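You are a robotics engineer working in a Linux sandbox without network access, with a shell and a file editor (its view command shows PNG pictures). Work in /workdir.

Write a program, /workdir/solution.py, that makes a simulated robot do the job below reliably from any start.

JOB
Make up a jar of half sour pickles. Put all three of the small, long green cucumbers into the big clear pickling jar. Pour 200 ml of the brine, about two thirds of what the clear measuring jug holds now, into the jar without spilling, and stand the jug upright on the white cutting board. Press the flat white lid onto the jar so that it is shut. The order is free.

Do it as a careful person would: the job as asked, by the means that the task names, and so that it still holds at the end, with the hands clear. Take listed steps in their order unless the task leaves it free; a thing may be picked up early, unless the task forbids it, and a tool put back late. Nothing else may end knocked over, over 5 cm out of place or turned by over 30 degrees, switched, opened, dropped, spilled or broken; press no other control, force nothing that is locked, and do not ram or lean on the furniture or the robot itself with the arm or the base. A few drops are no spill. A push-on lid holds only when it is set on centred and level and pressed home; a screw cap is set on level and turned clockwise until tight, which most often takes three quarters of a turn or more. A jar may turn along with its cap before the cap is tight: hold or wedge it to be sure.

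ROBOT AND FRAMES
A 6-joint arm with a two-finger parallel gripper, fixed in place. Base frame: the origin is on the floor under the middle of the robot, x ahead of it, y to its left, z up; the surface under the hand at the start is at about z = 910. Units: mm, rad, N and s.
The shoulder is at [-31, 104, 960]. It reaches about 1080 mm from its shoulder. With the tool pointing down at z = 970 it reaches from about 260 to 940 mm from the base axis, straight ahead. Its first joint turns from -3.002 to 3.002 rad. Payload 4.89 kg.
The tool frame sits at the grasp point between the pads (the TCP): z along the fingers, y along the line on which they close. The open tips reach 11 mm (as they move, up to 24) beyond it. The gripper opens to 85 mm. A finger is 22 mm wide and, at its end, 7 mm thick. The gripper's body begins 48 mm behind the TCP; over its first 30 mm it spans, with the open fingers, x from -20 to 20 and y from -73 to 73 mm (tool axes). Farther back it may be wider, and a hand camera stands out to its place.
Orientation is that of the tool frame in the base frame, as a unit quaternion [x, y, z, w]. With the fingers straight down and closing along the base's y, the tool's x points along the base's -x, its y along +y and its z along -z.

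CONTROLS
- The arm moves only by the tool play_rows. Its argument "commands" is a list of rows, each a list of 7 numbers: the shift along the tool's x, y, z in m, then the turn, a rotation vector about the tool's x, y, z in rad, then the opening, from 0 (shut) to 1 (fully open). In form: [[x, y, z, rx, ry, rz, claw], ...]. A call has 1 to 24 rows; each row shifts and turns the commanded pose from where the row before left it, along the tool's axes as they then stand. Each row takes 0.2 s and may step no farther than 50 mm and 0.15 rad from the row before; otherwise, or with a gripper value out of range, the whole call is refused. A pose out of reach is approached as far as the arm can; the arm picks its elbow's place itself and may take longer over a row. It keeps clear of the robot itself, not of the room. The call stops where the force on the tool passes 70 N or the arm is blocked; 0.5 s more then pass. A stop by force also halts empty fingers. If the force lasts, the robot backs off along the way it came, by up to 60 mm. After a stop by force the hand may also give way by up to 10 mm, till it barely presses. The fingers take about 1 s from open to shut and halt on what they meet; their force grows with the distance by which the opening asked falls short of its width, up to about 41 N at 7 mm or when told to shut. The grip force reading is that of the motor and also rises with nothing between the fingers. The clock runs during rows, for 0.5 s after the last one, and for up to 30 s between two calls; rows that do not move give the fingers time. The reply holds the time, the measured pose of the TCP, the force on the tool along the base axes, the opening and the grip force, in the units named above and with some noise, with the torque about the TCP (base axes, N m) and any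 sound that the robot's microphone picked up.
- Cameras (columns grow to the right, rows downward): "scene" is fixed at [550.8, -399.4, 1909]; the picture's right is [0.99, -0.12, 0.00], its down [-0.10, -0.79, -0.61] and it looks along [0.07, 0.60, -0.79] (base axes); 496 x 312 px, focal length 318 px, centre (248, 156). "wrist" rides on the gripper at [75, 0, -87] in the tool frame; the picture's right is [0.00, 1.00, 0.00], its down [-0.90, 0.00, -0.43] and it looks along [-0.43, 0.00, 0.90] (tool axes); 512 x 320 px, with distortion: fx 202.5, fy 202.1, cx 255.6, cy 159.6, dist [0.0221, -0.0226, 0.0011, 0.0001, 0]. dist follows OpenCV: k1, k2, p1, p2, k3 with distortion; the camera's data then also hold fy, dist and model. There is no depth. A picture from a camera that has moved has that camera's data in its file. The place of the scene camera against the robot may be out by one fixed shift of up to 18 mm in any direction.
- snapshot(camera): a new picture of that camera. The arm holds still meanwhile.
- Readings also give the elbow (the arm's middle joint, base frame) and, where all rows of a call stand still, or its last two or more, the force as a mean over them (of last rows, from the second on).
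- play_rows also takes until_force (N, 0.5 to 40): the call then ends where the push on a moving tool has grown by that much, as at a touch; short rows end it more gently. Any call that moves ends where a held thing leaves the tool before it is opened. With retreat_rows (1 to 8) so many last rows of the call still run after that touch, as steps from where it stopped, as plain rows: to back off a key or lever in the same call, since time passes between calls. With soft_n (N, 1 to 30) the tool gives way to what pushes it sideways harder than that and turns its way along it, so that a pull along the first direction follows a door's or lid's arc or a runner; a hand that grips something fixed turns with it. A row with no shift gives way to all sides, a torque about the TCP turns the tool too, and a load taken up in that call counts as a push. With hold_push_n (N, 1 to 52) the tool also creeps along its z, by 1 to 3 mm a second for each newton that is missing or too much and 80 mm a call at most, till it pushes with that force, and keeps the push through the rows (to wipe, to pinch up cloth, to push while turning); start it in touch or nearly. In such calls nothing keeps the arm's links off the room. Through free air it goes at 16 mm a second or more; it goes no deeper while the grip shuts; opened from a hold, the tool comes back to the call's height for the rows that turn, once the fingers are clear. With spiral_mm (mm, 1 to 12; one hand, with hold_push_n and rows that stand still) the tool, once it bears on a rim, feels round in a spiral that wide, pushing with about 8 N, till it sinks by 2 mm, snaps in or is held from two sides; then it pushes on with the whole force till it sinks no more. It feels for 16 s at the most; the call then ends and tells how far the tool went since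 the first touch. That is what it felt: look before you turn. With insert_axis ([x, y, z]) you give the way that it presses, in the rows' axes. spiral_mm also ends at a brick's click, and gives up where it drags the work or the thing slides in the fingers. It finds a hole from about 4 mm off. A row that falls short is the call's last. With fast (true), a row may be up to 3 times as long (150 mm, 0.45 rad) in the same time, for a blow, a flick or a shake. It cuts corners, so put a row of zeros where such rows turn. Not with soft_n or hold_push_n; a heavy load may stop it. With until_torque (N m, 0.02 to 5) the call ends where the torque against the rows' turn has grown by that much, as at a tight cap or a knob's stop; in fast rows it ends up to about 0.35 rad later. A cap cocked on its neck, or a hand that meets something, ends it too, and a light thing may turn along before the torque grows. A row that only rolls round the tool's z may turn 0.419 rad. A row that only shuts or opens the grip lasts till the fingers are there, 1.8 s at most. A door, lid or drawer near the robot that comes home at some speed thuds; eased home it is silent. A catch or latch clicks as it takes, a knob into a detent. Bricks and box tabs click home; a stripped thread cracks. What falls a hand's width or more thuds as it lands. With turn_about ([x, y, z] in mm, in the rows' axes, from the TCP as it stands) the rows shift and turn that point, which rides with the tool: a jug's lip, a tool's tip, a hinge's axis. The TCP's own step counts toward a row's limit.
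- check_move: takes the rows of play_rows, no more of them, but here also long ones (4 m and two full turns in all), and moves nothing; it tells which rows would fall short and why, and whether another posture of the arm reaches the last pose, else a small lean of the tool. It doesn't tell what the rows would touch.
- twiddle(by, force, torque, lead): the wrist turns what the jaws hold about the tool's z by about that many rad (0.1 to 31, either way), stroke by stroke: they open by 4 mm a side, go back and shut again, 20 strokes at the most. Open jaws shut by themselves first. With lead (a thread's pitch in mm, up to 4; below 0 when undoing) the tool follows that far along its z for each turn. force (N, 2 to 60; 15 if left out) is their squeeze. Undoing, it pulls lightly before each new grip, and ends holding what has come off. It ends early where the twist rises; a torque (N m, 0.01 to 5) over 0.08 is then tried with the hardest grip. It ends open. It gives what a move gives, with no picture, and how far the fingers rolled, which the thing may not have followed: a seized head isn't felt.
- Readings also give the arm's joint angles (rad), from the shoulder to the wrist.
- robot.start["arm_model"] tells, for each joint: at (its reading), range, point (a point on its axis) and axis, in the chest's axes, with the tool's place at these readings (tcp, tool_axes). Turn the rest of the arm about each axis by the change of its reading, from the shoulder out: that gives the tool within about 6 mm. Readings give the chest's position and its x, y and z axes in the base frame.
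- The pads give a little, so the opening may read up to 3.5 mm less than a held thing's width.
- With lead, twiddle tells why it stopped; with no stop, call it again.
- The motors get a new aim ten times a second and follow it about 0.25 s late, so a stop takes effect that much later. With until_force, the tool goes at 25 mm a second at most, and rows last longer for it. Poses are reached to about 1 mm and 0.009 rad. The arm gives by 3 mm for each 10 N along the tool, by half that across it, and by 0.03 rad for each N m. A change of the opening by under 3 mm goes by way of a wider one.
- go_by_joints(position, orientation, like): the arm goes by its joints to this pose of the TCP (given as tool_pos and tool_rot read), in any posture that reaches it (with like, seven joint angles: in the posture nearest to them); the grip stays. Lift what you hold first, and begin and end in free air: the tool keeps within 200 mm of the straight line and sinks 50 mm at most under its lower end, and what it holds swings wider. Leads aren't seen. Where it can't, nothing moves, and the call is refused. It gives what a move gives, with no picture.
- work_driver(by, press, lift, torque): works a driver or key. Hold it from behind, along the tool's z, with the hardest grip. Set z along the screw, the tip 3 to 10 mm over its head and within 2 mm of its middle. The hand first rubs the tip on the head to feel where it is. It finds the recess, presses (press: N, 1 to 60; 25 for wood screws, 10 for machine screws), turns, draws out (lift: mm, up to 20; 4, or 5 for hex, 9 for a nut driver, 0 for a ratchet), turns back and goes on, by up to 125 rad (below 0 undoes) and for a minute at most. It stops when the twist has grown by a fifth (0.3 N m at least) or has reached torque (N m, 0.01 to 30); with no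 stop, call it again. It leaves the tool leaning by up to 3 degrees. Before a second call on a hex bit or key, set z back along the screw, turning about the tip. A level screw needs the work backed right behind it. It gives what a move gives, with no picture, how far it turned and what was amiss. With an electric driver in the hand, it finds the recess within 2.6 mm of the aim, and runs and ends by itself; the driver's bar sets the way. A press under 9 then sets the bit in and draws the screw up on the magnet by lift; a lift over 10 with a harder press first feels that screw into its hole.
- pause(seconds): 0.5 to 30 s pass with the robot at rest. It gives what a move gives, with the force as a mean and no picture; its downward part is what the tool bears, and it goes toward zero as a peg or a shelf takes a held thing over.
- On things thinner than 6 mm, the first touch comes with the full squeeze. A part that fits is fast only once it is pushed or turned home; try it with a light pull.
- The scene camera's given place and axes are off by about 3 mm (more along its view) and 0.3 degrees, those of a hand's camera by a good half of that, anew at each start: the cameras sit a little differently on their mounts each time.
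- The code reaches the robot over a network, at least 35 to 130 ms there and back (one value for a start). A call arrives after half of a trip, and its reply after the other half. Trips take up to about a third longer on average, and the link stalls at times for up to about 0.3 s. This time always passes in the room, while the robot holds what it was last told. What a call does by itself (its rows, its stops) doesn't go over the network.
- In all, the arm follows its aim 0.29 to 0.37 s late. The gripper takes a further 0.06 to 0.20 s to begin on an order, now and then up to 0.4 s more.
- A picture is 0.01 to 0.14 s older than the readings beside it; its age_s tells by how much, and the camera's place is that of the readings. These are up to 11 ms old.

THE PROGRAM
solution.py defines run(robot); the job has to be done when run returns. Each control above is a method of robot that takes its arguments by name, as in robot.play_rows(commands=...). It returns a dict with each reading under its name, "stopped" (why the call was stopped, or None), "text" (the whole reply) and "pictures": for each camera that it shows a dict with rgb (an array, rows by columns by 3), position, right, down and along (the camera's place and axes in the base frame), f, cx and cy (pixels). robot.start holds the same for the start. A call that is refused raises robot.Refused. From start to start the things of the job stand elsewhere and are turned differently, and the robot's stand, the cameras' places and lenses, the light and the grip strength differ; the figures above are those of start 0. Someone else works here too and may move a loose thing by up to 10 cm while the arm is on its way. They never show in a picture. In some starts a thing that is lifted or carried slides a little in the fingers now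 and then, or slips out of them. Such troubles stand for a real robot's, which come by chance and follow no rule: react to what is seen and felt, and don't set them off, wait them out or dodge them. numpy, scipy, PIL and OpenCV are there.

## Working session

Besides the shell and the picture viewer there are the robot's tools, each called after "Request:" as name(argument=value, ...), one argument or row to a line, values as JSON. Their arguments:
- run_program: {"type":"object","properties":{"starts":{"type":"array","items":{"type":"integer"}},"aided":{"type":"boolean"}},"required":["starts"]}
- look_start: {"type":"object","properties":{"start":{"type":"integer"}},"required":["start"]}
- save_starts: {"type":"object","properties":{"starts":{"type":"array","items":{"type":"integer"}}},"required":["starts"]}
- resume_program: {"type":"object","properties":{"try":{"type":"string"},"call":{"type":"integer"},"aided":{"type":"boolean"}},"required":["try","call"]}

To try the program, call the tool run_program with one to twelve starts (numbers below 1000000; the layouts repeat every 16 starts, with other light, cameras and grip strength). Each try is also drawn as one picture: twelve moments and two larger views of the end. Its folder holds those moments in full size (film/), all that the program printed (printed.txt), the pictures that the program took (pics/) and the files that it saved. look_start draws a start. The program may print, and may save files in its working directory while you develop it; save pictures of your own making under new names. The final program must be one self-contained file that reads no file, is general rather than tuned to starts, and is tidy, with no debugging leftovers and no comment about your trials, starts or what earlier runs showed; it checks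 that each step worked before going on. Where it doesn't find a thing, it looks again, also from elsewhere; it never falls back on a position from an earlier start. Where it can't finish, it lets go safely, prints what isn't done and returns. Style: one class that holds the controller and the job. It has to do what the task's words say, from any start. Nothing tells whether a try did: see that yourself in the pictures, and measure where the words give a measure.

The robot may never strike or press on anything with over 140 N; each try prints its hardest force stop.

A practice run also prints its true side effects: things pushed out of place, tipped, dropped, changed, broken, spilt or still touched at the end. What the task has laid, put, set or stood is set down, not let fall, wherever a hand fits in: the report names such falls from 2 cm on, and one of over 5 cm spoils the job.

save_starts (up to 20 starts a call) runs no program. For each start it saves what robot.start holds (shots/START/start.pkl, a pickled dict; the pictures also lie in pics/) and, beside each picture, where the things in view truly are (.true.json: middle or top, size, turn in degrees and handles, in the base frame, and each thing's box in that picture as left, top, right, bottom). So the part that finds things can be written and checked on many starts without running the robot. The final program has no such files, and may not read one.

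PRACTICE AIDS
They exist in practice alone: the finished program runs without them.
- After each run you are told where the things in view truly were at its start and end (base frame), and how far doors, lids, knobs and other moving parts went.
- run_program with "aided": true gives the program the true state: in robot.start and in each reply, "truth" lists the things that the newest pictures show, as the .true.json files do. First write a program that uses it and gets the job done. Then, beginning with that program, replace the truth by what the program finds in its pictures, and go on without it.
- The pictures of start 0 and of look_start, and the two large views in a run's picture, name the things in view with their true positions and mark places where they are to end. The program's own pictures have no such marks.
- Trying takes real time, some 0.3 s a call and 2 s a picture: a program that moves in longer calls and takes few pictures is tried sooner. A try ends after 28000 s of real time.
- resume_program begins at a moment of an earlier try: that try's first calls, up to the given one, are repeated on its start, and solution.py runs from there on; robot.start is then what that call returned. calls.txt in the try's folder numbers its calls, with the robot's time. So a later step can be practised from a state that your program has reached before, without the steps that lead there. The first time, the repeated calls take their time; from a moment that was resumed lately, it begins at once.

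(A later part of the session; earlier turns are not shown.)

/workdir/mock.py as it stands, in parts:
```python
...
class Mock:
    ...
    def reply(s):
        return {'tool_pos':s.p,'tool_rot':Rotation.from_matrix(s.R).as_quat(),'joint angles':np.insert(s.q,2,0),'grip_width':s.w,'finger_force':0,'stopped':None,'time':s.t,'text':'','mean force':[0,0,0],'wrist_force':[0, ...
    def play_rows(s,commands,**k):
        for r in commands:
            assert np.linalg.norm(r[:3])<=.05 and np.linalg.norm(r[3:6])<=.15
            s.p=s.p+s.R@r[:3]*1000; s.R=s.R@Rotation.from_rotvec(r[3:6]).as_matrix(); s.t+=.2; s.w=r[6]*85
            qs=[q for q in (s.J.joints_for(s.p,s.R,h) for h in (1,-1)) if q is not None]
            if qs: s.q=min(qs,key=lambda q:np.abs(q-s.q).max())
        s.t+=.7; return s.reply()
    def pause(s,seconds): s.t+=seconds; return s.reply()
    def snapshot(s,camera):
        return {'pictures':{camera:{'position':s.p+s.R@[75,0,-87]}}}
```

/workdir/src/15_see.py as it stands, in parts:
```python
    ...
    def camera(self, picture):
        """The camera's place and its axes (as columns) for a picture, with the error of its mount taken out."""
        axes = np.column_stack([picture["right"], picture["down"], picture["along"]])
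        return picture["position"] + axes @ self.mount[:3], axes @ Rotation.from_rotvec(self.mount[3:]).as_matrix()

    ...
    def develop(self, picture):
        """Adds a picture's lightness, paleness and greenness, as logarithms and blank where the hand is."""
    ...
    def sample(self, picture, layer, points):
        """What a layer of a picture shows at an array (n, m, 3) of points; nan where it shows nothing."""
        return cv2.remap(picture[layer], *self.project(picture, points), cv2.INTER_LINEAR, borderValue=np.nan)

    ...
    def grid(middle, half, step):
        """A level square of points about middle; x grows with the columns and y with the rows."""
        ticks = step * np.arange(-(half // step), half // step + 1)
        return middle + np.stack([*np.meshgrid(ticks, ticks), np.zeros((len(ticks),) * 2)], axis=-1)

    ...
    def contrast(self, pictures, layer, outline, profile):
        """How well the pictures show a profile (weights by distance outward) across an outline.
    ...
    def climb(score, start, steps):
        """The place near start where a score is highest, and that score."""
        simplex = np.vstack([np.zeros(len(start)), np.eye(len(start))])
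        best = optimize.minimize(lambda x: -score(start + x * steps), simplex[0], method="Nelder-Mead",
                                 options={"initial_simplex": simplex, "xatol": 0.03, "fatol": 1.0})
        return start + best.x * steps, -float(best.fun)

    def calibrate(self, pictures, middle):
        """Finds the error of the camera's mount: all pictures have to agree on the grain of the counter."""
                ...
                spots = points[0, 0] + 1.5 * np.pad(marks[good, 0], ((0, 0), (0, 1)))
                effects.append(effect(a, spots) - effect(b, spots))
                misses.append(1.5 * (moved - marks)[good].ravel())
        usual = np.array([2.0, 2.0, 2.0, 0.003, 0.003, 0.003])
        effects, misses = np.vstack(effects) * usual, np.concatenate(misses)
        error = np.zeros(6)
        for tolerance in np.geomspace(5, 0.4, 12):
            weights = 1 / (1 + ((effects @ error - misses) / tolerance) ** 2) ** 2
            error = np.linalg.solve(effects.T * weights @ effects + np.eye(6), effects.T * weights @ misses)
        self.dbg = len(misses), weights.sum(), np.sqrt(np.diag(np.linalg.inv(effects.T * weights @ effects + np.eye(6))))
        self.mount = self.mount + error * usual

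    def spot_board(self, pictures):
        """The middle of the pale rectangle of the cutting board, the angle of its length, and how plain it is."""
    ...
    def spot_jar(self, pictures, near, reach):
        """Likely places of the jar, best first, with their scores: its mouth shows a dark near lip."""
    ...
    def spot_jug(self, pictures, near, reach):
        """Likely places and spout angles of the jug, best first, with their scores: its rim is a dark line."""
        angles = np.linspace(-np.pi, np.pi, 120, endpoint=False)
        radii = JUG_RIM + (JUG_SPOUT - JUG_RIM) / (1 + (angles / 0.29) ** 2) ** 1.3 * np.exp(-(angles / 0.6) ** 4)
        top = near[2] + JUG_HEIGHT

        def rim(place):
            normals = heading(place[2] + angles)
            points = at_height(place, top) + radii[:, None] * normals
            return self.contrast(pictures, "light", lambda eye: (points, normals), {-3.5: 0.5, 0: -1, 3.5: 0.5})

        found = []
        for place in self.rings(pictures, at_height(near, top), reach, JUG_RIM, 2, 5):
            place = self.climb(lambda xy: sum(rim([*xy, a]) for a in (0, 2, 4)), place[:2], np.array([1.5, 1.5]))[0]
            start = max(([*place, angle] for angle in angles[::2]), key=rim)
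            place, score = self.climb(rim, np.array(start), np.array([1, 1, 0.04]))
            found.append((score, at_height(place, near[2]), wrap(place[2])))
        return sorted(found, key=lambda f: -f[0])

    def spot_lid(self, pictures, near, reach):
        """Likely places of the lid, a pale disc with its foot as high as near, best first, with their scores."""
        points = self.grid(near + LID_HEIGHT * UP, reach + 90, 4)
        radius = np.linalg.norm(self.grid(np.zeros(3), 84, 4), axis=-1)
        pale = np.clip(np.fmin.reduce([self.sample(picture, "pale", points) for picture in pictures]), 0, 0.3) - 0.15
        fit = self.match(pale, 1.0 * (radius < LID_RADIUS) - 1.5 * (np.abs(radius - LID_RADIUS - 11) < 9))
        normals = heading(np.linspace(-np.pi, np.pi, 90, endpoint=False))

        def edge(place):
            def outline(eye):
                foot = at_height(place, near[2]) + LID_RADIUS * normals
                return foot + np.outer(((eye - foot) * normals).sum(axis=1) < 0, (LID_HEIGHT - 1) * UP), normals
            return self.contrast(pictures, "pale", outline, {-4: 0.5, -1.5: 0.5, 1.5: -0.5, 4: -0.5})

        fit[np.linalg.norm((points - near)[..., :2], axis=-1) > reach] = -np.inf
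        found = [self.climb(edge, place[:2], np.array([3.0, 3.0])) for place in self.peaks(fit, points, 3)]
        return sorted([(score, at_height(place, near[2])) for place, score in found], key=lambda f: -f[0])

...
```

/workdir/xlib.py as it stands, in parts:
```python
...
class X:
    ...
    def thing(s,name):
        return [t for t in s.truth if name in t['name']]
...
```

View /workdir/v/s.png

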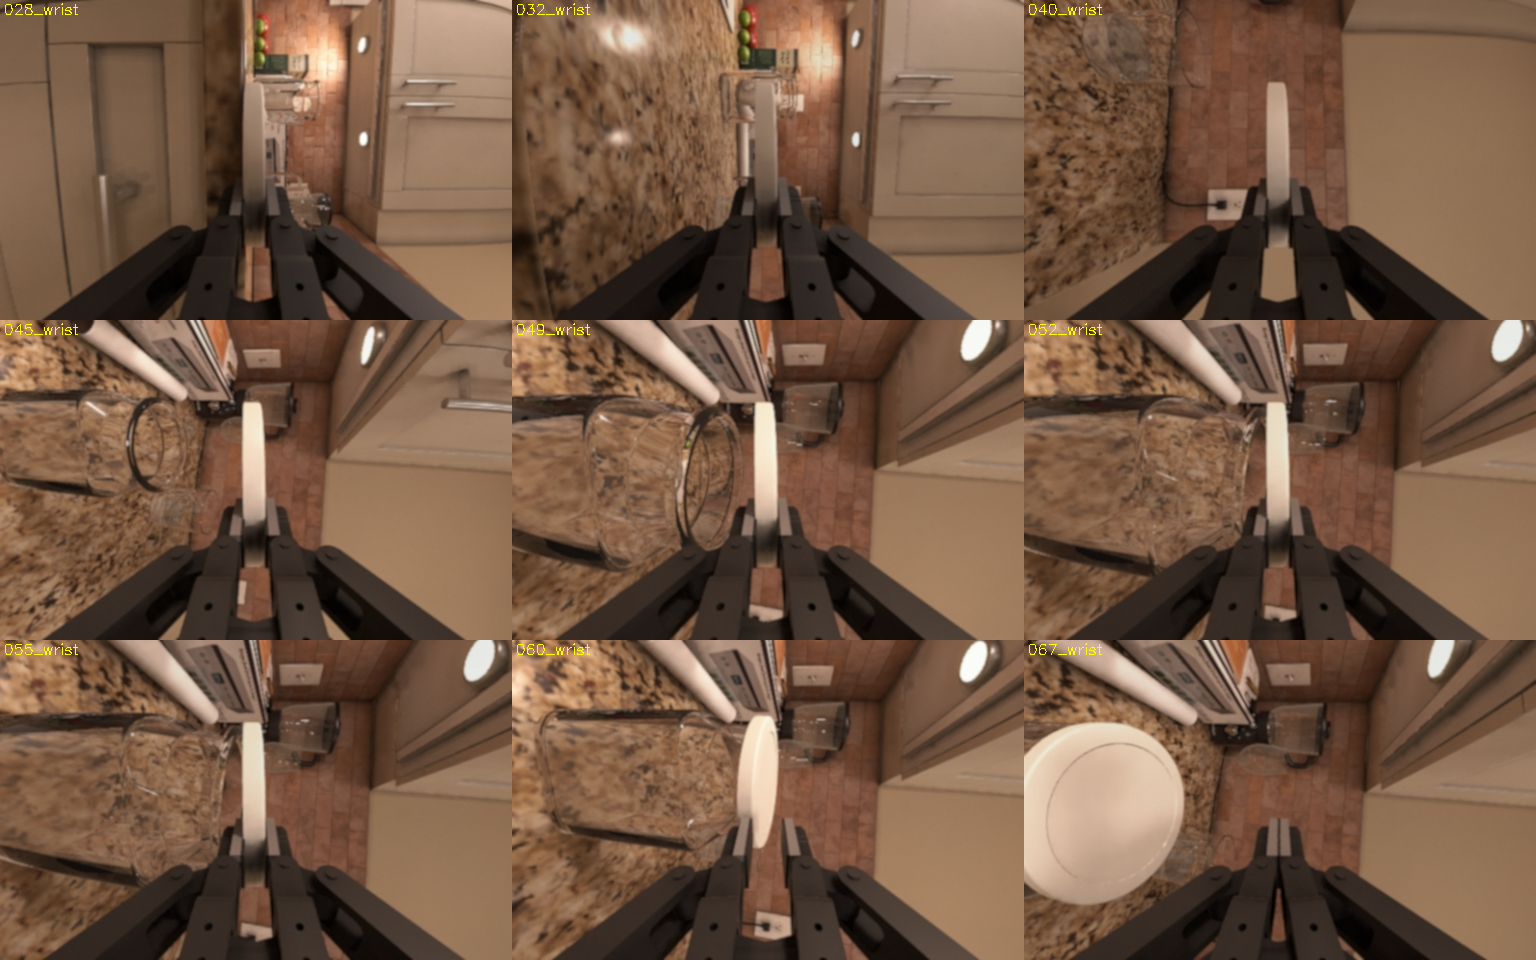

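```bash
cd /workdir && mkdir -p old && cp -r src old/src_a && cat > src/00_head.py <<'E'
"""Makes up a jar of half sour pickles: cucumbers in, 200 ml of brine, jug on the board, lid on.

Lengths are in mm, forces in N, and all places are in the robot's base frame. A pose is a pair of the
TCP's place and the tool's axes (as columns). The place of a thing is the middle of its foot.
"""
import itertools

import cv2
import numpy as np
from scipy import ndimage, optimize
from scipy.spatial.transform import Rotation

UP = np.array([0.0, 0.0, 1.0])

# The arm and the hand.
SHOULDER = np.array([60.0, 0.0, 960.0])
UPPER_ARM, FOREARM, WRIST_SIDE, WRIST_LINK, HAND = 425.0, 392.0, 134.0, 100.0, 242.1
JOINT_LOW = np.array([-2.9, -1.55, 0.3, -1.05, -2.85, -2.95])
JOINT_HIGH = np.array([2.9, 1.85, 2.75, 4.6, 2.85, 2.95])
OPENING, SHUT_TIPS = 85.0, 24.0
CAMERA_AT, CAMERA_LEAN = np.array([75.0, 0.0, -87.0]), 0.4443

# The things of the job.
COUNTER_Z, BOARD_Z, BOARD_SIZE = 910.0, 920.0, (400.0, 290.0)
JAR_HEIGHT, JAR_MOUTH, JAR_BEAD, JAR_BODY = 190.0, 51.3, 57.5, 76.0
JUG_HEIGHT, JUG_RIM, JUG_SPOUT = 145.0, 58.5, 71.0
JUG_HANDLE = np.array([-96.0, 0.0, 100.0])
LID_RADIUS, LID_HEIGHT, LID_PLATE = 62.5, 12.0, 5.0
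CUCUMBERS, CUCUMBER_RADIUS, CUCUMBER_GRIP = 3, 15.0, 12.0
BRINE_ML, NEWTON_PER_ML, ML_PER_DEGREE = 200.0, 0.01, 17.0

# The least scores at which a thing counts as seen.
BOARD_SEEN, JAR_SEEN, JUG_SEEN, LID_SEEN = 0.2, 0.58, 0.48, 0.27

# The kitchen, as boxes (along the counter, into it, up) about the middle of the cutting board.
FAR, FRONT = 5000.0, -432.0
KEEP_OUT = np.array([
    [[-FAR, FRONT - 6, 0], [FAR, FAR, COUNTER_Z]],   # counter
    [[-FAR, FRONT - 18, 0], [FAR, FAR, 830]],        # drawers and their handles
    [[910, -FAR, 0], [FAR, FAR, FAR]],               # side wall
    [[-45, 105, 1390], [FAR, FAR, FAR]],             # wall cabinet
    [[240, 185, 0], [FAR, FAR, 1130]],               # appliances
    [[720, 185, 0], [FAR, FAR, FAR]],                # blender
    [[-FAR, 250, 0], [FAR, FAR, 1150]],              # groceries
    [[-FAR, 165, 0], [FAR, FAR, 955]],               # small things behind the board
    [[-320, -170, 0], [-225, FAR, 985]],             # paper towels
    [[-FAR, -120, 0], [-320, FAR, 1040]],            # bowl
    [[150, -330, 0], [FAR, FAR, 1105]],              # where jar and jug may be, while they are not found
], float)


def unit(vector):
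    return vector / np.linalg.norm(vector, axis=-1, keepdims=True)


def heading(angle):
    """The level unit vector at this angle from the base's x; for several angles, one in each row."""
    return np.stack([np.cos(angle), np.sin(angle), 0.0 * angle], axis=-1)


def compass(count):
    """So many angles, evenly round the circle."""
    return np.linspace(-np.pi, np.pi, count, endpoint=False)


def bearing(vector):
    return float(np.arctan2(vector[1], vector[0]))


def wrap(angle):
    return (angle + np.pi) % (2 * np.pi) - np.pi


def at_height(point, z):
    return np.array([point[0], point[1], z], float)


def apart(a, b):
    """The level distance between two places."""
    return float(np.hypot(a[0] - b[0], a[1] - b[1]))


def turn(axis, angle):
    return Rotation.from_rotvec(np.multiply.outer(angle, axis)).as_matrix()


def tool_axes(z, y):
    """The tool's axes with the fingers along z, closing as nearly along y as can be."""
    z = unit(z)
    y = unit(y - z * np.sum(y * z, axis=-1, keepdims=True))
    return np.stack([np.cross(y, z), y, z], axis=-1)


def shifted(pose, shift):
    return pose[0] + shift, pose[1]


def subdivide(poses, stride, swing):
    """The places and the axes, in steps no longer than these, of straight ways through the poses."""
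    places, axes = [poses[0][0][None]], [poses[0][1][None]]
    for (pos, rot), (next_pos, next_rot) in zip(poses, poses[1:]):
        twist = Rotation.from_matrix(rot.T @ next_rot).as_rotvec()
        steps = int(max(1, np.ceil(np.linalg.norm(next_pos - pos) / stride), np.ceil(np.linalg.norm(twist) / swing)))
        shares = np.arange(1, steps + 1) / steps
        places.append(pos + np.outer(shares, next_pos - pos))
        axes.append(rot @ turn(twist, shares))
    return np.concatenate(places), np.concatenate(axes)


E
cat > src/10_motion.py <<'E'
class PickleJob:
    """The controller, the eyes and the job."""

    def __init__(self, robot):
        self.robot = robot
        self.random = np.random.default_rng(0)
        self.claw = 1.0
        self.mount = np.zeros(6)
        self.white = 0.0
        self.board = self.along = self.into = None
        self.jar = self.jug = self.spout = self.lid = None
        self.cucumbers = []
        self.unsure = True
        self.load = np.zeros((0, 4))
        self.home = None
        self.inside = 0
        self.full_weight = None
        self.poured = 0.0
        self.note(robot.start)

    # ------------------------------------------------------------------ the arm's geometry

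    @staticmethod
    def joints_for(pos, rot, hand=1):
        """The six joint angles for a pose or for rows of poses, nan out of reach. hand picks the wrist's posture."""
        x, y, z = np.moveaxis(rot, -1, 0)
        wrist = pos - HAND * z - SHOULDER
        radius = np.maximum(np.hypot(wrist[..., 0], wrist[..., 1]), WRIST_SIDE)
        pan = np.arctan2(wrist[..., 1], wrist[..., 0]) - np.arcsin(WRIST_SIDE / radius)
        out, side = heading(pan), heading(pan + np.pi / 2)
        yaw = hand * np.arccos(np.clip((z * side).sum(-1), -1, 1))
        pitch = np.arctan2(-hand * (z * out).sum(-1), -hand * z[..., 2])
        link = out * np.cos(pitch)[..., None] - UP * np.sin(pitch)[..., None]
        cuff = wrist - WRIST_LINK * link
        reach, rise = (cuff * out).sum(-1), cuff[..., 2]
        bend = np.clip((reach ** 2 + rise ** 2 - UPPER_ARM ** 2 - FOREARM ** 2) / (2 * UPPER_ARM * FOREARM), -1, 1)
        elbow = np.arccos(bend)
        lift = np.arctan2(reach, rise) - np.arctan2(FOREARM * np.sin(elbow), UPPER_ARM + FOREARM * bend)
        flex = (lift + elbow - pitch + 1.33) % (2 * np.pi) - 1.33
        roll = np.arctan2((y * link).sum(-1), -(x * link).sum(-1))
        joints = np.stack([pan, lift, elbow, flex, yaw, roll], axis=-1)
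        fine = np.all((joints > JOINT_LOW) & (joints < JOINT_HIGH), axis=-1) & (radius > WRIST_SIDE + 60)
        return np.where(fine[..., None], joints, np.nan)

    @staticmethod
    def chain(joints):
        """For rows of joint angles: the TCP, the tool's axes, and the middles and radii of balls that cover the arm."""
        pan, lift, elbow, flex, yaw, roll = np.atleast_2d(joints).T[:, :, None]
        out, side = heading(pan[:, 0]), heading(pan[:, 0] + np.pi / 2)
        knee = SHOULDER + UPPER_ARM * (out * np.sin(lift) + UP * np.cos(lift))
        cuff = knee + FOREARM * (out * np.sin(lift + elbow) + UP * np.cos(lift + elbow))
        pitch = lift + elbow - flex
        link = out * np.cos(pitch) - UP * np.sin(pitch)
        wrist = cuff + WRIST_SIDE * side + WRIST_LINK * link
        z = side * np.cos(yaw) - (UP * np.cos(pitch) + out * np.sin(pitch)) * np.sin(yaw)
        x = -link * np.cos(roll) - np.cross(z, link) * np.sin(roll)
        balls = [(SHOULDER + s * (knee - SHOULDER) + 138 * side, 62) for s in np.linspace(0, 1, 7)]
        balls += [(knee + s * (cuff - knee) + 7 * side, 62 - 15 * s) for s in np.linspace(0, 1, 8)]
        balls += [(cuff + s * side, 52) for s in (-25, 60)]
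        balls += [(wrist + s * link, 52) for s in (-125, -75, -25, 25)]
        balls += [(wrist + s * z, 48) for s in (-25, 35, 75)]
        middles, radii = zip(*balls)
        rot = np.stack([x, np.cross(z, x), z], axis=2)
        return wrist + HAND * z, rot, np.stack(middles, axis=1), np.array(radii, float)

    @staticmethod
    def hand_balls(width, fingers):
        """Balls (x, y, z, radius) in the tool frame that cover the hand."""
        balls = [[0, 0, -125, 42], [0, 0, -90, 40], [82, 0, -100, 30], [55, 0, -125, 22], [-50, 0, -115, 32]]
        for sign in (-1, 1):
            balls += [[0, sign * 50, -72, 22], [0, sign * (22 + 0.4 * width), -42, 20]]
            if fingers:
                balls += [[0, sign * (width / 2), z, 11] for z in (-15, 0, 13 - 0.13 * width)]
        return np.array(balls, float)

    def posts(self, ignore, spare):
        """The upright cylinders (x, y, top, radius) of what stands about, with room to spare for jar and jug."""
        posts = [[0, 0, 850, 225], [SHOULDER[0], 0, 1030, 70]]
        if self.jar is not None and "jar" not in ignore:
            posts.append([*self.jar[:2], self.jar[2] + JAR_HEIGHT + LID_PLATE, LID_RADIUS + spare])
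            posts.append([*self.jar[:2], self.jar[2] + JAR_HEIGHT - 42, JAR_BODY + spare])
        if self.jug is not None and "jug" not in ignore:
            for offset, radius in ((0, JUG_RIM + 3), (50, 23), (-80, 24)):
                posts.append([*(self.jug + offset * heading(self.spout))[:2], self.jug[2] + JUG_HEIGHT, radius + spare])
        if self.lid is not None and "lid" not in ignore:
            posts.append([*self.lid[:2], self.lid[2] + LID_HEIGHT, LID_RADIUS])
        for (middle, angle), offset in itertools.product(self.cucumbers, (-30, -10, 10, 30)):
            posts.append([*(middle + offset * heading(angle))[:2], middle[2] + CUCUMBER_RADIUS, CUCUMBER_RADIUS])
        return np.array(posts, float)

    def gaps(self, middles, radii, ignore=(), spare=0):
        """How far each ball keeps from the kitchen and the things in it."""
        posts = self.posts(ignore, spare)
        beside = np.linalg.norm(middles[..., None, :2] - posts[:, :2], axis=-1) - posts[:, 3]
        outside = [np.stack([beside, middles[..., None, 2] - posts[:, 2], 0 * beside - FAR], axis=-1)]
        if self.board is not None:
            boxes = KEEP_OUT if self.unsure else KEEP_OUT[:-1]
            local = (middles - at_height(self.board, 0)) @ np.column_stack([self.along, self.into, UP])
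            outside.append(np.maximum(boxes[:, 0] - local[..., None, :], local[..., None, :] - boxes[:, 1]))
        outside = np.concatenate(outside, axis=-2)
        distance = np.linalg.norm(np.maximum(outside, 0), axis=-1) + np.minimum(outside.max(axis=-1), 0)
        return distance.min(axis=-1) - radii

    def clearance(self, joints, width=None, load=None, fingers=True, ignore=(), spare=0):
        """For rows of joint angles: the least gap between robot and surroundings, or between hand and arm."""
        pos, rot, arm, arm_radii = self.chain(joints)
        hand = self.hand_balls(self.width if width is None else width, fingers)
        hand = np.vstack([hand, self.load if load is None else load])
        middles = pos[:, None] + np.einsum("nij,kj->nki", rot, hand[:, :3])
        own = np.linalg.norm(middles[:, :, None] - arm[:, None, :16], axis=-1) - hand[:, 3, None] - arm_radii[:16]
        return np.minimum.reduce([self.gaps(arm[:, 3:], arm_radii[3:], spare=spare).min(axis=1),
                                  self.gaps(middles, hand[:, 3], ignore, spare).min(axis=1), own.min(axis=(1, 2))])

    def track(self, poses, start=None):
        """The joint angles along straight ways through the poses, or None if the arm cannot follow smoothly."""
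        places, axes = subdivide(poses, 30, 0.1)
        postures = np.nan_to_num(np.stack([self.joints_for(places, axes, hand) for hand in (1, -1)], axis=1), nan=99)
        joints = [postures[0, 0] if start is None else start]
        for choices in postures:
            steps = np.abs(choices - joints[-1]).max(axis=1)
            if steps.min() > 0.4 or choices[steps.argmin(), 0] == 99:
                return None
            joints.append(choices[steps.argmin()])
        return np.array(joints[1:])

    def room_along(self, poses, start=None, **how):
        """The least clearance on straight ways through the poses; -inf if the arm cannot follow."""
        joints = self.track(poses, start)
        return -np.inf if joints is None else float(self.clearance(joints, **how).min())

    def keeps_clear(self, joints, margin, **how):
        """Whether a way in joint angles keeps the margin, or near its ends as much as these have."""
        ends = joints[[0, -1]]
        need = np.minimum(self.clearance(ends, **how) - 3 + 100 * np.abs(joints[:, None] - ends).max(axis=2), margin)
        return all(np.all(self.clearance(joints[k::4], **how) >= need[k::4].min(axis=1))
                   for k in range(min(4, len(joints))))

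    def joint_way(self, goal):
        """Joint angles at the corners of a free way to the goal, wide of jar and jug where it can be; or None."""
        ends = np.array([self.joints, goal])
        spread = np.array([0.3, 0.4, 0.4, 0.6, 0.5, 0.4])
        for spare in [spare for spare in (100, 50) if self.clearance(ends, spare=spare).min() > 15] + [0]:
            for scale, stops in ((0, 0), (0.4, 1), (0.5, 2), (1.0, 1), (1.0, 2), (1.6, 2), (1.6, 3))[:4 if spare else 7]:
                count = 150 if stops else 1
                vias = ends[0] + np.sort(self.random.random((count, stops, 1)), axis=1) * (ends[1] - ends[0])
                vias += scale * (spread * self.random.normal(size=(count, stops, 6)) - [0, 0.25, 0, 0, 0, 0])
                ways = [np.vstack([ends[0], via, ends[1]]) for via in np.clip(vias, JOINT_LOW, JOINT_HIGH)]
                for way in sorted(ways, key=lambda way: np.linalg.norm(np.diff(way, axis=0) / spread, axis=1).sum()):
                    legs = [np.linspace(a, b, 2 + int(np.abs(b - a).max() / 0.06)) for a, b in zip(way, way[1:])]
                    if self.keeps_clear(np.vstack(legs), 25, spare=spare):
                        return way
        return None

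    def level_way(self, start, joints, goal, tries=60, **how):
        """Poses of a free way on which the tool only swings about the upright and leans as its ends do; or None."""
        short = wrap(bearing(goal[1][:, 2]) - bearing(start[1][:, 2]))
        lean = Rotation.from_matrix(start[1].T @ turn(UP, -short) @ goal[1]).as_rotvec()
        top = max(start[0][2], goal[0][2])
        for attempt, sweep in itertools.product(range(tries), (short, short - 2 * np.pi * np.sign(short))):
            wander = min(attempt / 20, 1)
            corners = np.array([at_height(start[0] + s * (goal[0] - start[0]), top) for s in (0.2, 0.9)])
            corners += wander * ([110, 110, 45] * self.random.normal(size=(2, 3)) + 20 * UP)
            shares = np.sort(np.clip([0.2, 0.9] + 0.35 * wander * self.random.normal(size=2), 0, 1))
            shares = np.interp(np.arange(19) / 6, range(4), [0, *shares, 1])
            places = np.column_stack([np.interp(np.arange(19) / 6, range(4), axis)
                                      for axis in np.vstack([start[0], corners, goal[0]]).T])
            way = list(zip(places, turn(UP, sweep * shares) @ start[1] @ turn(lean, shares)))
            along = self.track(way, joints)
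            if along is not None and self.keeps_clear(along, 22, **how):
                return way
        return None

    # ------------------------------------------------------------------ moving

    def note(self, reply):
        self.reply = reply
        self.pos = np.array(reply["tool_pos"], float)
        self.rot = Rotation.from_quat(reply["tool_rot"]).as_matrix()
        self.joints = np.delete(np.array(reply["joint angles"], float), 2)
        self.width = float(reply["grip_width"])
        return reply

    @property
    def pose(self):
        return self.pos, self.rot

    def follow(self, poses, stride=40.0, swing=0.12, touch=None):
        """Goes straight from pose to pose. With touch, it stops at that force and tells whether it did."""
        places, axes = subdivide([self.pose, *poses], stride, swing)
        shifts = np.einsum("nji,nj->ni", axes[:-1], np.diff(places, axis=0)) / 1000
        twists = Rotation.from_matrix(axes[:-1].transpose(0, 2, 1) @ axes[1:]).as_rotvec()
        rows = np.column_stack([shifts, twists, np.full(len(shifts), self.claw)])
        for part in np.array_split(rows, int(np.ceil(len(rows) / 24))):
            options = {"until_force": touch} if touch else {}
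            stopped = self.note(self.robot.play_rows(commands=part.tolist(), **options))["stopped"]
            if stopped and touch and "as was asked" in stopped:
                return True
            if stopped:
                raise RuntimeError(stopped)
        return False

    def move(self, pose, exact=False, **options):
        """Goes straight to a pose; with exact, it makes up for what it missed."""
        touched = self.follow([pose], **options)
        for _ in range(2 if exact and not touched else 0):
            if len(subdivide([self.pose, pose], 0.7, 0.005)[0]) > 2:
                self.follow([pose], stride=5)
        if not touched and len(subdivide([self.pose, pose], 12, 0.06)[0]) > 2:
            raise RuntimeError("the arm does not reach its goal")
        return touched

    def shift(self, by, **options):
        return self.move(shifted(self.pose, by), **options)

    def travel(self, goal):
        """Goes to these joint angles by a way that keeps clear of everything."""
        for _ in range(3):
            way = self.joint_way(goal) if np.isfinite(goal).all() else None
            if way is None:
                raise RuntimeError("there is no free way for the arm")
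            poses = []
            for a, b in zip(way, way[1:]):
                fine = len(subdivide(list(zip(*self.chain(np.linspace(a, b, 12))[:2])), 4, 0.012)[0])
                count = int(np.ceil(max(fine / 10, np.abs(b - a).max() / 0.13)))
                poses += zip(*self.chain(np.linspace(a, b, count + 1)[1:])[:2])
            self.follow(poses, stride=49, swing=0.148)
            if np.abs(self.joints - goal).max() < 0.15:
                return
        raise RuntimeError("the arm does not reach its goal")

    def carry(self, goal, **how):
        """Takes what the hand holds to a pose without tipping it."""
        way = self.level_way(self.pose, self.joints, goal, tries=300, **how)
        if way is None:
            raise RuntimeError("there is no free way for what the hand holds")
        self.follow(way[1:], stride=25, swing=0.08)
        self.move(goal, exact=True)

    def set_width(self, width):
        self.claw = float(np.clip(width / OPENING, 0, 1))
        self.note(self.robot.play_rows(commands=[[0, 0, 0, 0, 0, 0, self.claw]]))

    def take(self, balls):
        """Notes that the hand now holds a thing, covered by these balls, and where it took it."""
        self.load, self.home = np.array(balls, float), self.pose

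    def release(self, width):
        self.load, self.home = np.zeros((0, 4)), None
        self.set_width(width)

    def weigh(self, seconds):
        """The load that the hand bears, as a mean over some seconds."""
        return -float(self.note(self.robot.pause(seconds=seconds))["mean force"][2])
E
python3 - <<'E'
s=open('/workdir/src/15_see.py').read()
s=s.replace('''        self.dbg = len(misses), weights.sum(), np.sqrt(np.diag(np.linalg.inv(effects.T * weights @ effects + np.eye(6))))
''','')
s=s.replace("error = np.linalg.solve(effects.T * weights @ effects + np.eye(6), effects.T * weights @ misses)","""pull = effects.T * weights @ misses - self.mount / usual
            error = np.linalg.solve(effects.T * weights @ effects + np.eye(6), pull)""")
s=s.replace("np.linspace(-np.pi, np.pi, 120, endpoint=False)","compass(120)").replace("np.linspace(-np.pi, np.pi, 90, endpoint=False)","compass(90)")
open('/workdir/src/15_see.py','w').write(s)
E
cat >> src/15_see.py <<'E'

    def spot_edge(self, picture, near):
        """The point of the counter's front edge before near, where the grain ends, and how plain that is."""
        guess = at_height(near + self.into * (FRONT - (near - self.board) @ self.into), COUNTER_Z)
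        depths, sides = np.arange(-40, 40, 0.5), np.arange(-110.0, 110.0)
        light = self.sample(picture, "light", guess + depths[:, None, None] * self.into + sides[:, None] * self.along)
        grain = np.log(np.ma.median(np.ma.masked_invalid(np.abs(light[:, 3:] - light[:, :-3])), axis=1) + 0.01)
        steps = np.nan_to_num(np.convolve(grain.filled(np.nan), np.repeat([1, -1], 12) / 12, "valid"))
        return guess + (depths[11 + steps.argmax()] - 1) * self.into, float(steps.max())

    def spot_held_lid(self, picture, middle, normal):
        """The middle and the upward normal, in the tool frame, of a lid that was pinched as given, and a score."""
        eye, axes = self.camera(picture)
        ring = LID_RADIUS * np.column_stack([np.cos(compass(48)), 0 * compass(48), np.sin(compass(48))])
        rims = np.vstack([ring + [0, sign * LID_HEIGHT / 2, 0] for sign in (-1, 1)])
        pinch = middle - [0, 0, LID_RADIUS]

        def moved(slip, points):
            return pinch + [*slip[:2], 0] @ np.eye(3)[[0, 2, 1]] + (points - pinch) @ turn(slip[2:], 1.0).T

        def outline(slip):
            seen = (self.pos + moved(np.insert(slip, 3, 0), middle + rims) @ self.rot.T - eye) @ axes
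            hull = cv2.convexHull(np.float32(150 * seen[:, :2] / seen[:, 2:]))[:, 0].astype(float)
            sides = np.roll(hull, -1, axis=0) - hull
            points = np.pad(hull + sides / 2, ((0, 0), (0, 1)), constant_values=150)
            normals = unit(np.column_stack([sides[:, 1], -sides[:, 0], np.zeros(len(hull))]))
            return self.contrast([picture], "pale", lambda _: (eye + points @ axes.T, normals @ axes.T),
                                 {-2.5: 0.5, -1: 0.5, 1: -0.5, 2.5: -0.5}) - 1e-4 * np.sum(slip[:2] ** 2)

        starts = [np.array([0, 0, tip * normal[1], 0]) for tip in np.arange(-0.08, 0.55, 0.03)]
        slip, score = self.climb(outline, max(starts, key=outline), np.array([3, 3, 0.02, 0.04]))
        slip = np.insert(slip, 3, 0)
        return moved(slip, middle), turn(slip[2:], 1.0) @ normal, score
E
cat > src/20_look.py <<'E'

    # ------------------------------------------------------------------ looking

    def picture(self):
        """A picture of the hand's camera, once the arm has settled."""
        self.note(self.robot.pause(seconds=0.6))
        return self.develop(self.robot.snapshot(camera="wrist")["pictures"]["wrist"])

    @staticmethod
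    def aimed(eye, point, top):
        """The tool's pose with the camera at eye, and point clear above the fingers in its picture."""
        frame = tool_axes(point - eye, np.cross(point - eye, top))
        rot = frame @ turn(np.array([0, 1, 0]), CAMERA_LEAN - 0.25)
        return eye - rot @ CAMERA_AT, rot

    def look_at(self, point, distance, others=(), lean=0.0, top=None):
        """A picture of a point from about this far and this lean off the upright, unlike the other pictures."""
        leans, sides, tops = np.array(list(itertools.product(lean + 0.17 * np.arange(6), compass(12), compass(12)))).T
        sights = UP * np.cos(leans)[:, None] + heading(sides) * np.sin(leans)[:, None]
        joints = self.joints_for(*self.aimed(point + distance * sights, point, heading(tops)))
        cost = leans + 0.15 * np.linalg.norm(joints - self.joints, axis=1) + 5.0 * (joints[:, 4] < 0.4)
        for other in others:
            cost += 2.0 * (sights @ unit(other["position"] - point) > np.cos(0.3))
        if top is not None:
            cost += 0.6 * np.abs(wrap(tops - top))
        order = np.argsort(cost)[:np.isfinite(cost).sum()]
        for index in order:
            if self.clearance(joints[index], spare=40)[0] > 30:
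                self.travel(joints[index])
                return self.picture()
        raise RuntimeError("there is no place to look from")

    def spot_on_counter(self, along, into, z=COUNTER_Z):
        return at_height(self.board + along * self.along + into * self.into, z)

    def find_board(self):
        """Looks over the counter from high above its front, till the cutting board shows how the kitchen lies."""
        pictures = []
        for angles in ((1.05, 0.65, 0.25), (0.85, 1.3, 0.45, -0.1)):
            for angle in angles:
                eye = at_height(SHOULDER + 480 * heading(angle), 1400)
                point = at_height(SHOULDER + 720 * heading(angle), COUNTER_Z)
                self.travel(self.joints_for(*self.aimed(eye, point, -heading(angle))))
                pictures.append(self.picture())
            if self.place_board(pictures):
                return pictures
        raise RuntimeError("the cutting board is not to be seen")

    def place_board(self, pictures):
        board, angle, score = self.spot_board(pictures)
        if score > BOARD_SEEN:
            self.board, self.along = board, heading(angle) * np.sign(np.cross(UP, heading(angle)) @ board)
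            self.into = np.cross(UP, self.along)
            greens = [self.sample(picture, "green", self.grid(board, 100, 10)) for picture in pictures]
            self.white = float(np.nanmedian(greens))
        return score > BOARD_SEEN

    def survey(self):
        """Pictures of the free part of the counter, with the camera turned differently for each."""
        pictures = []
        for k, (along, into) in enumerate(((350, -230), (350, 0), (620, 0), (650, -180), (520, -280))):
            point = self.spot_on_counter(along, into, 980) + [*self.random.normal(0, 15, 2), 0]
            pictures.append(self.look_at(point, 370, top=2.4 * k + 1))
        return pictures

    def find(self, name, spot, least, places, height, lean=0.0):
        """What a close look shows of a thing. It tries the given places first, then the whole counter."""
        for _ in range(3):
            for place in places:
                pictures = []
                for _ in range(3):
                    pictures.append(self.look_at(place + height * UP, 240, pictures, lean))
                    score, *found = spot(pictures[-1:], place, 150)[0]
                    if score > least and apart(found[0], place) < 45:
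                        self.unsure = self.jar is None or self.jug is None
                        return found
                    place = found[0] if score > 0.8 * least else place
            self.unsure = True
            places = [found[1] for found in spot(self.survey(), self.spot_on_counter(480, -100), 450)[:3]]
        raise RuntimeError(f"the {name} is not to be seen")

    def find_jar(self):
        self.jar, = self.find("jar", self.spot_jar, JAR_SEEN, [self.jar], JAR_HEIGHT, lean=0.42)

    def find_jug(self):
        self.jug, self.spout = self.find("jug", self.spot_jug, JUG_SEEN, [self.jug], JUG_HEIGHT)

    def find_lid(self):
        self.lid, = self.find("lid", self.spot_lid, LID_SEEN, [self.lid], LID_HEIGHT)

    def sees_jar(self, picture):
        """Whether a picture shows the jar; if so, its place is taken from it."""
        score, place = self.spot_jar([picture], self.jar, 130)[0]
        if score > JAR_SEEN:
            self.jar = place
        return score > JAR_SEEN

    def get_bearings(self):
        """Finds the board, the error of the camera's mount, the jar, the jug and roughly the lid."""
        overview = self.find_board()
        pictures = overview + self.survey()
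        middle = self.spot_on_counter(480, -100)
        self.calibrate(pictures, middle)
        self.place_board(overview)
        self.jar = self.spot_jar(pictures, middle, 420)[0][1]
        self.jug, self.spout = self.spot_jug(pictures, middle, 420)[0][1:]
        self.lid = self.spot_lid(pictures, middle, 450)[0][1]
        self.find_jug()
        self.find_jar()
E
```

```text
(no output)
```

```bash
cd /workdir && cut -c1-100 runs/012_*/printed.txt | grep "tool tilt"; grep -h "at \[" runs/01[0-2]_*/printed.txt | cut -c1-200; grep -rh "stopped" runs/01[3-5]*/printed.txt | sed 's/.*\[\("\|.\)stopped/stopped/' | cut -c1-260 | sort | uniq | head
```

```text
58 tool tilt 58.45 4.49 4.59 60 [564.0, 407.0, 1176.0] chest axes: [[1.0, 0.0, -0.000
60 tool tilt 59.70 4.35 4.27 61 [567.0, 404.0, 1176.0] chest axes: [[1.0, 0.0, -0.000
62 tool tilt 61.97 3.93 3.72 63 [567.0, 402.0, 1175.0] chest axes: [[1.0, 0.0, -0.000
64 tool tilt 63.98 3.57 3.54 65 [568.0, 397.0, 1175.0] chest axes: [[1.0, 0.0, -0.000
66 tool tilt 65.83 3.15 3.19 67 [571.0, 396.0, 1176.0] chest axes: [[1.0, 0.0, -0.000
68 tool tilt 68.21 3.07 2.86 69 [571.0, 395.0, 1178.0] chest axes: [[1.0, 0.0, -0.000
70 tool tilt 69.77 2.77 2.81 71 [573.0, 392.0, 1180.0] chest axes: [[1.0, 0.0, -0.000
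72 tool tilt 72.27 2.67 2.36 73 [572.0, 391.0, 1182.0] chest axes: [[1.0, 0.0, 0.0], 
at [ 851.6  156.  1012.3] t 15.4 p [850.9, 155.1, 1012.8] F [-0.8, 0.7, 0.7] T [-0.03, -0.06, -0.03] w 27.8 0.0 q [-0.17, 0.64, 1.68, 3.29, 0.88, -0.41] []
 t 68.2 p [602.9, -110.7, 956.5] F [-0.8, -1.2, 15.9] T [-0.81, -0.03, 0.01] w 12.2 36.2 q [-0.86, 0.63, 1.59, 0.72, 0.57, -1.52] ['stops so far: 1, the hardest at 70 N', 'stopped in row 7: the force on the tool passed its limit at 70 N (the readings are from 
stopped in row 11: the force on the tool changed by as much as was asked; the commanded pose now lies on the row's line, as far along as the tool got"]
stopped in row 18: the force on the tool changed by as much as was asked; the commanded pose now lies on the row's line, as far along as the tool got"]
```

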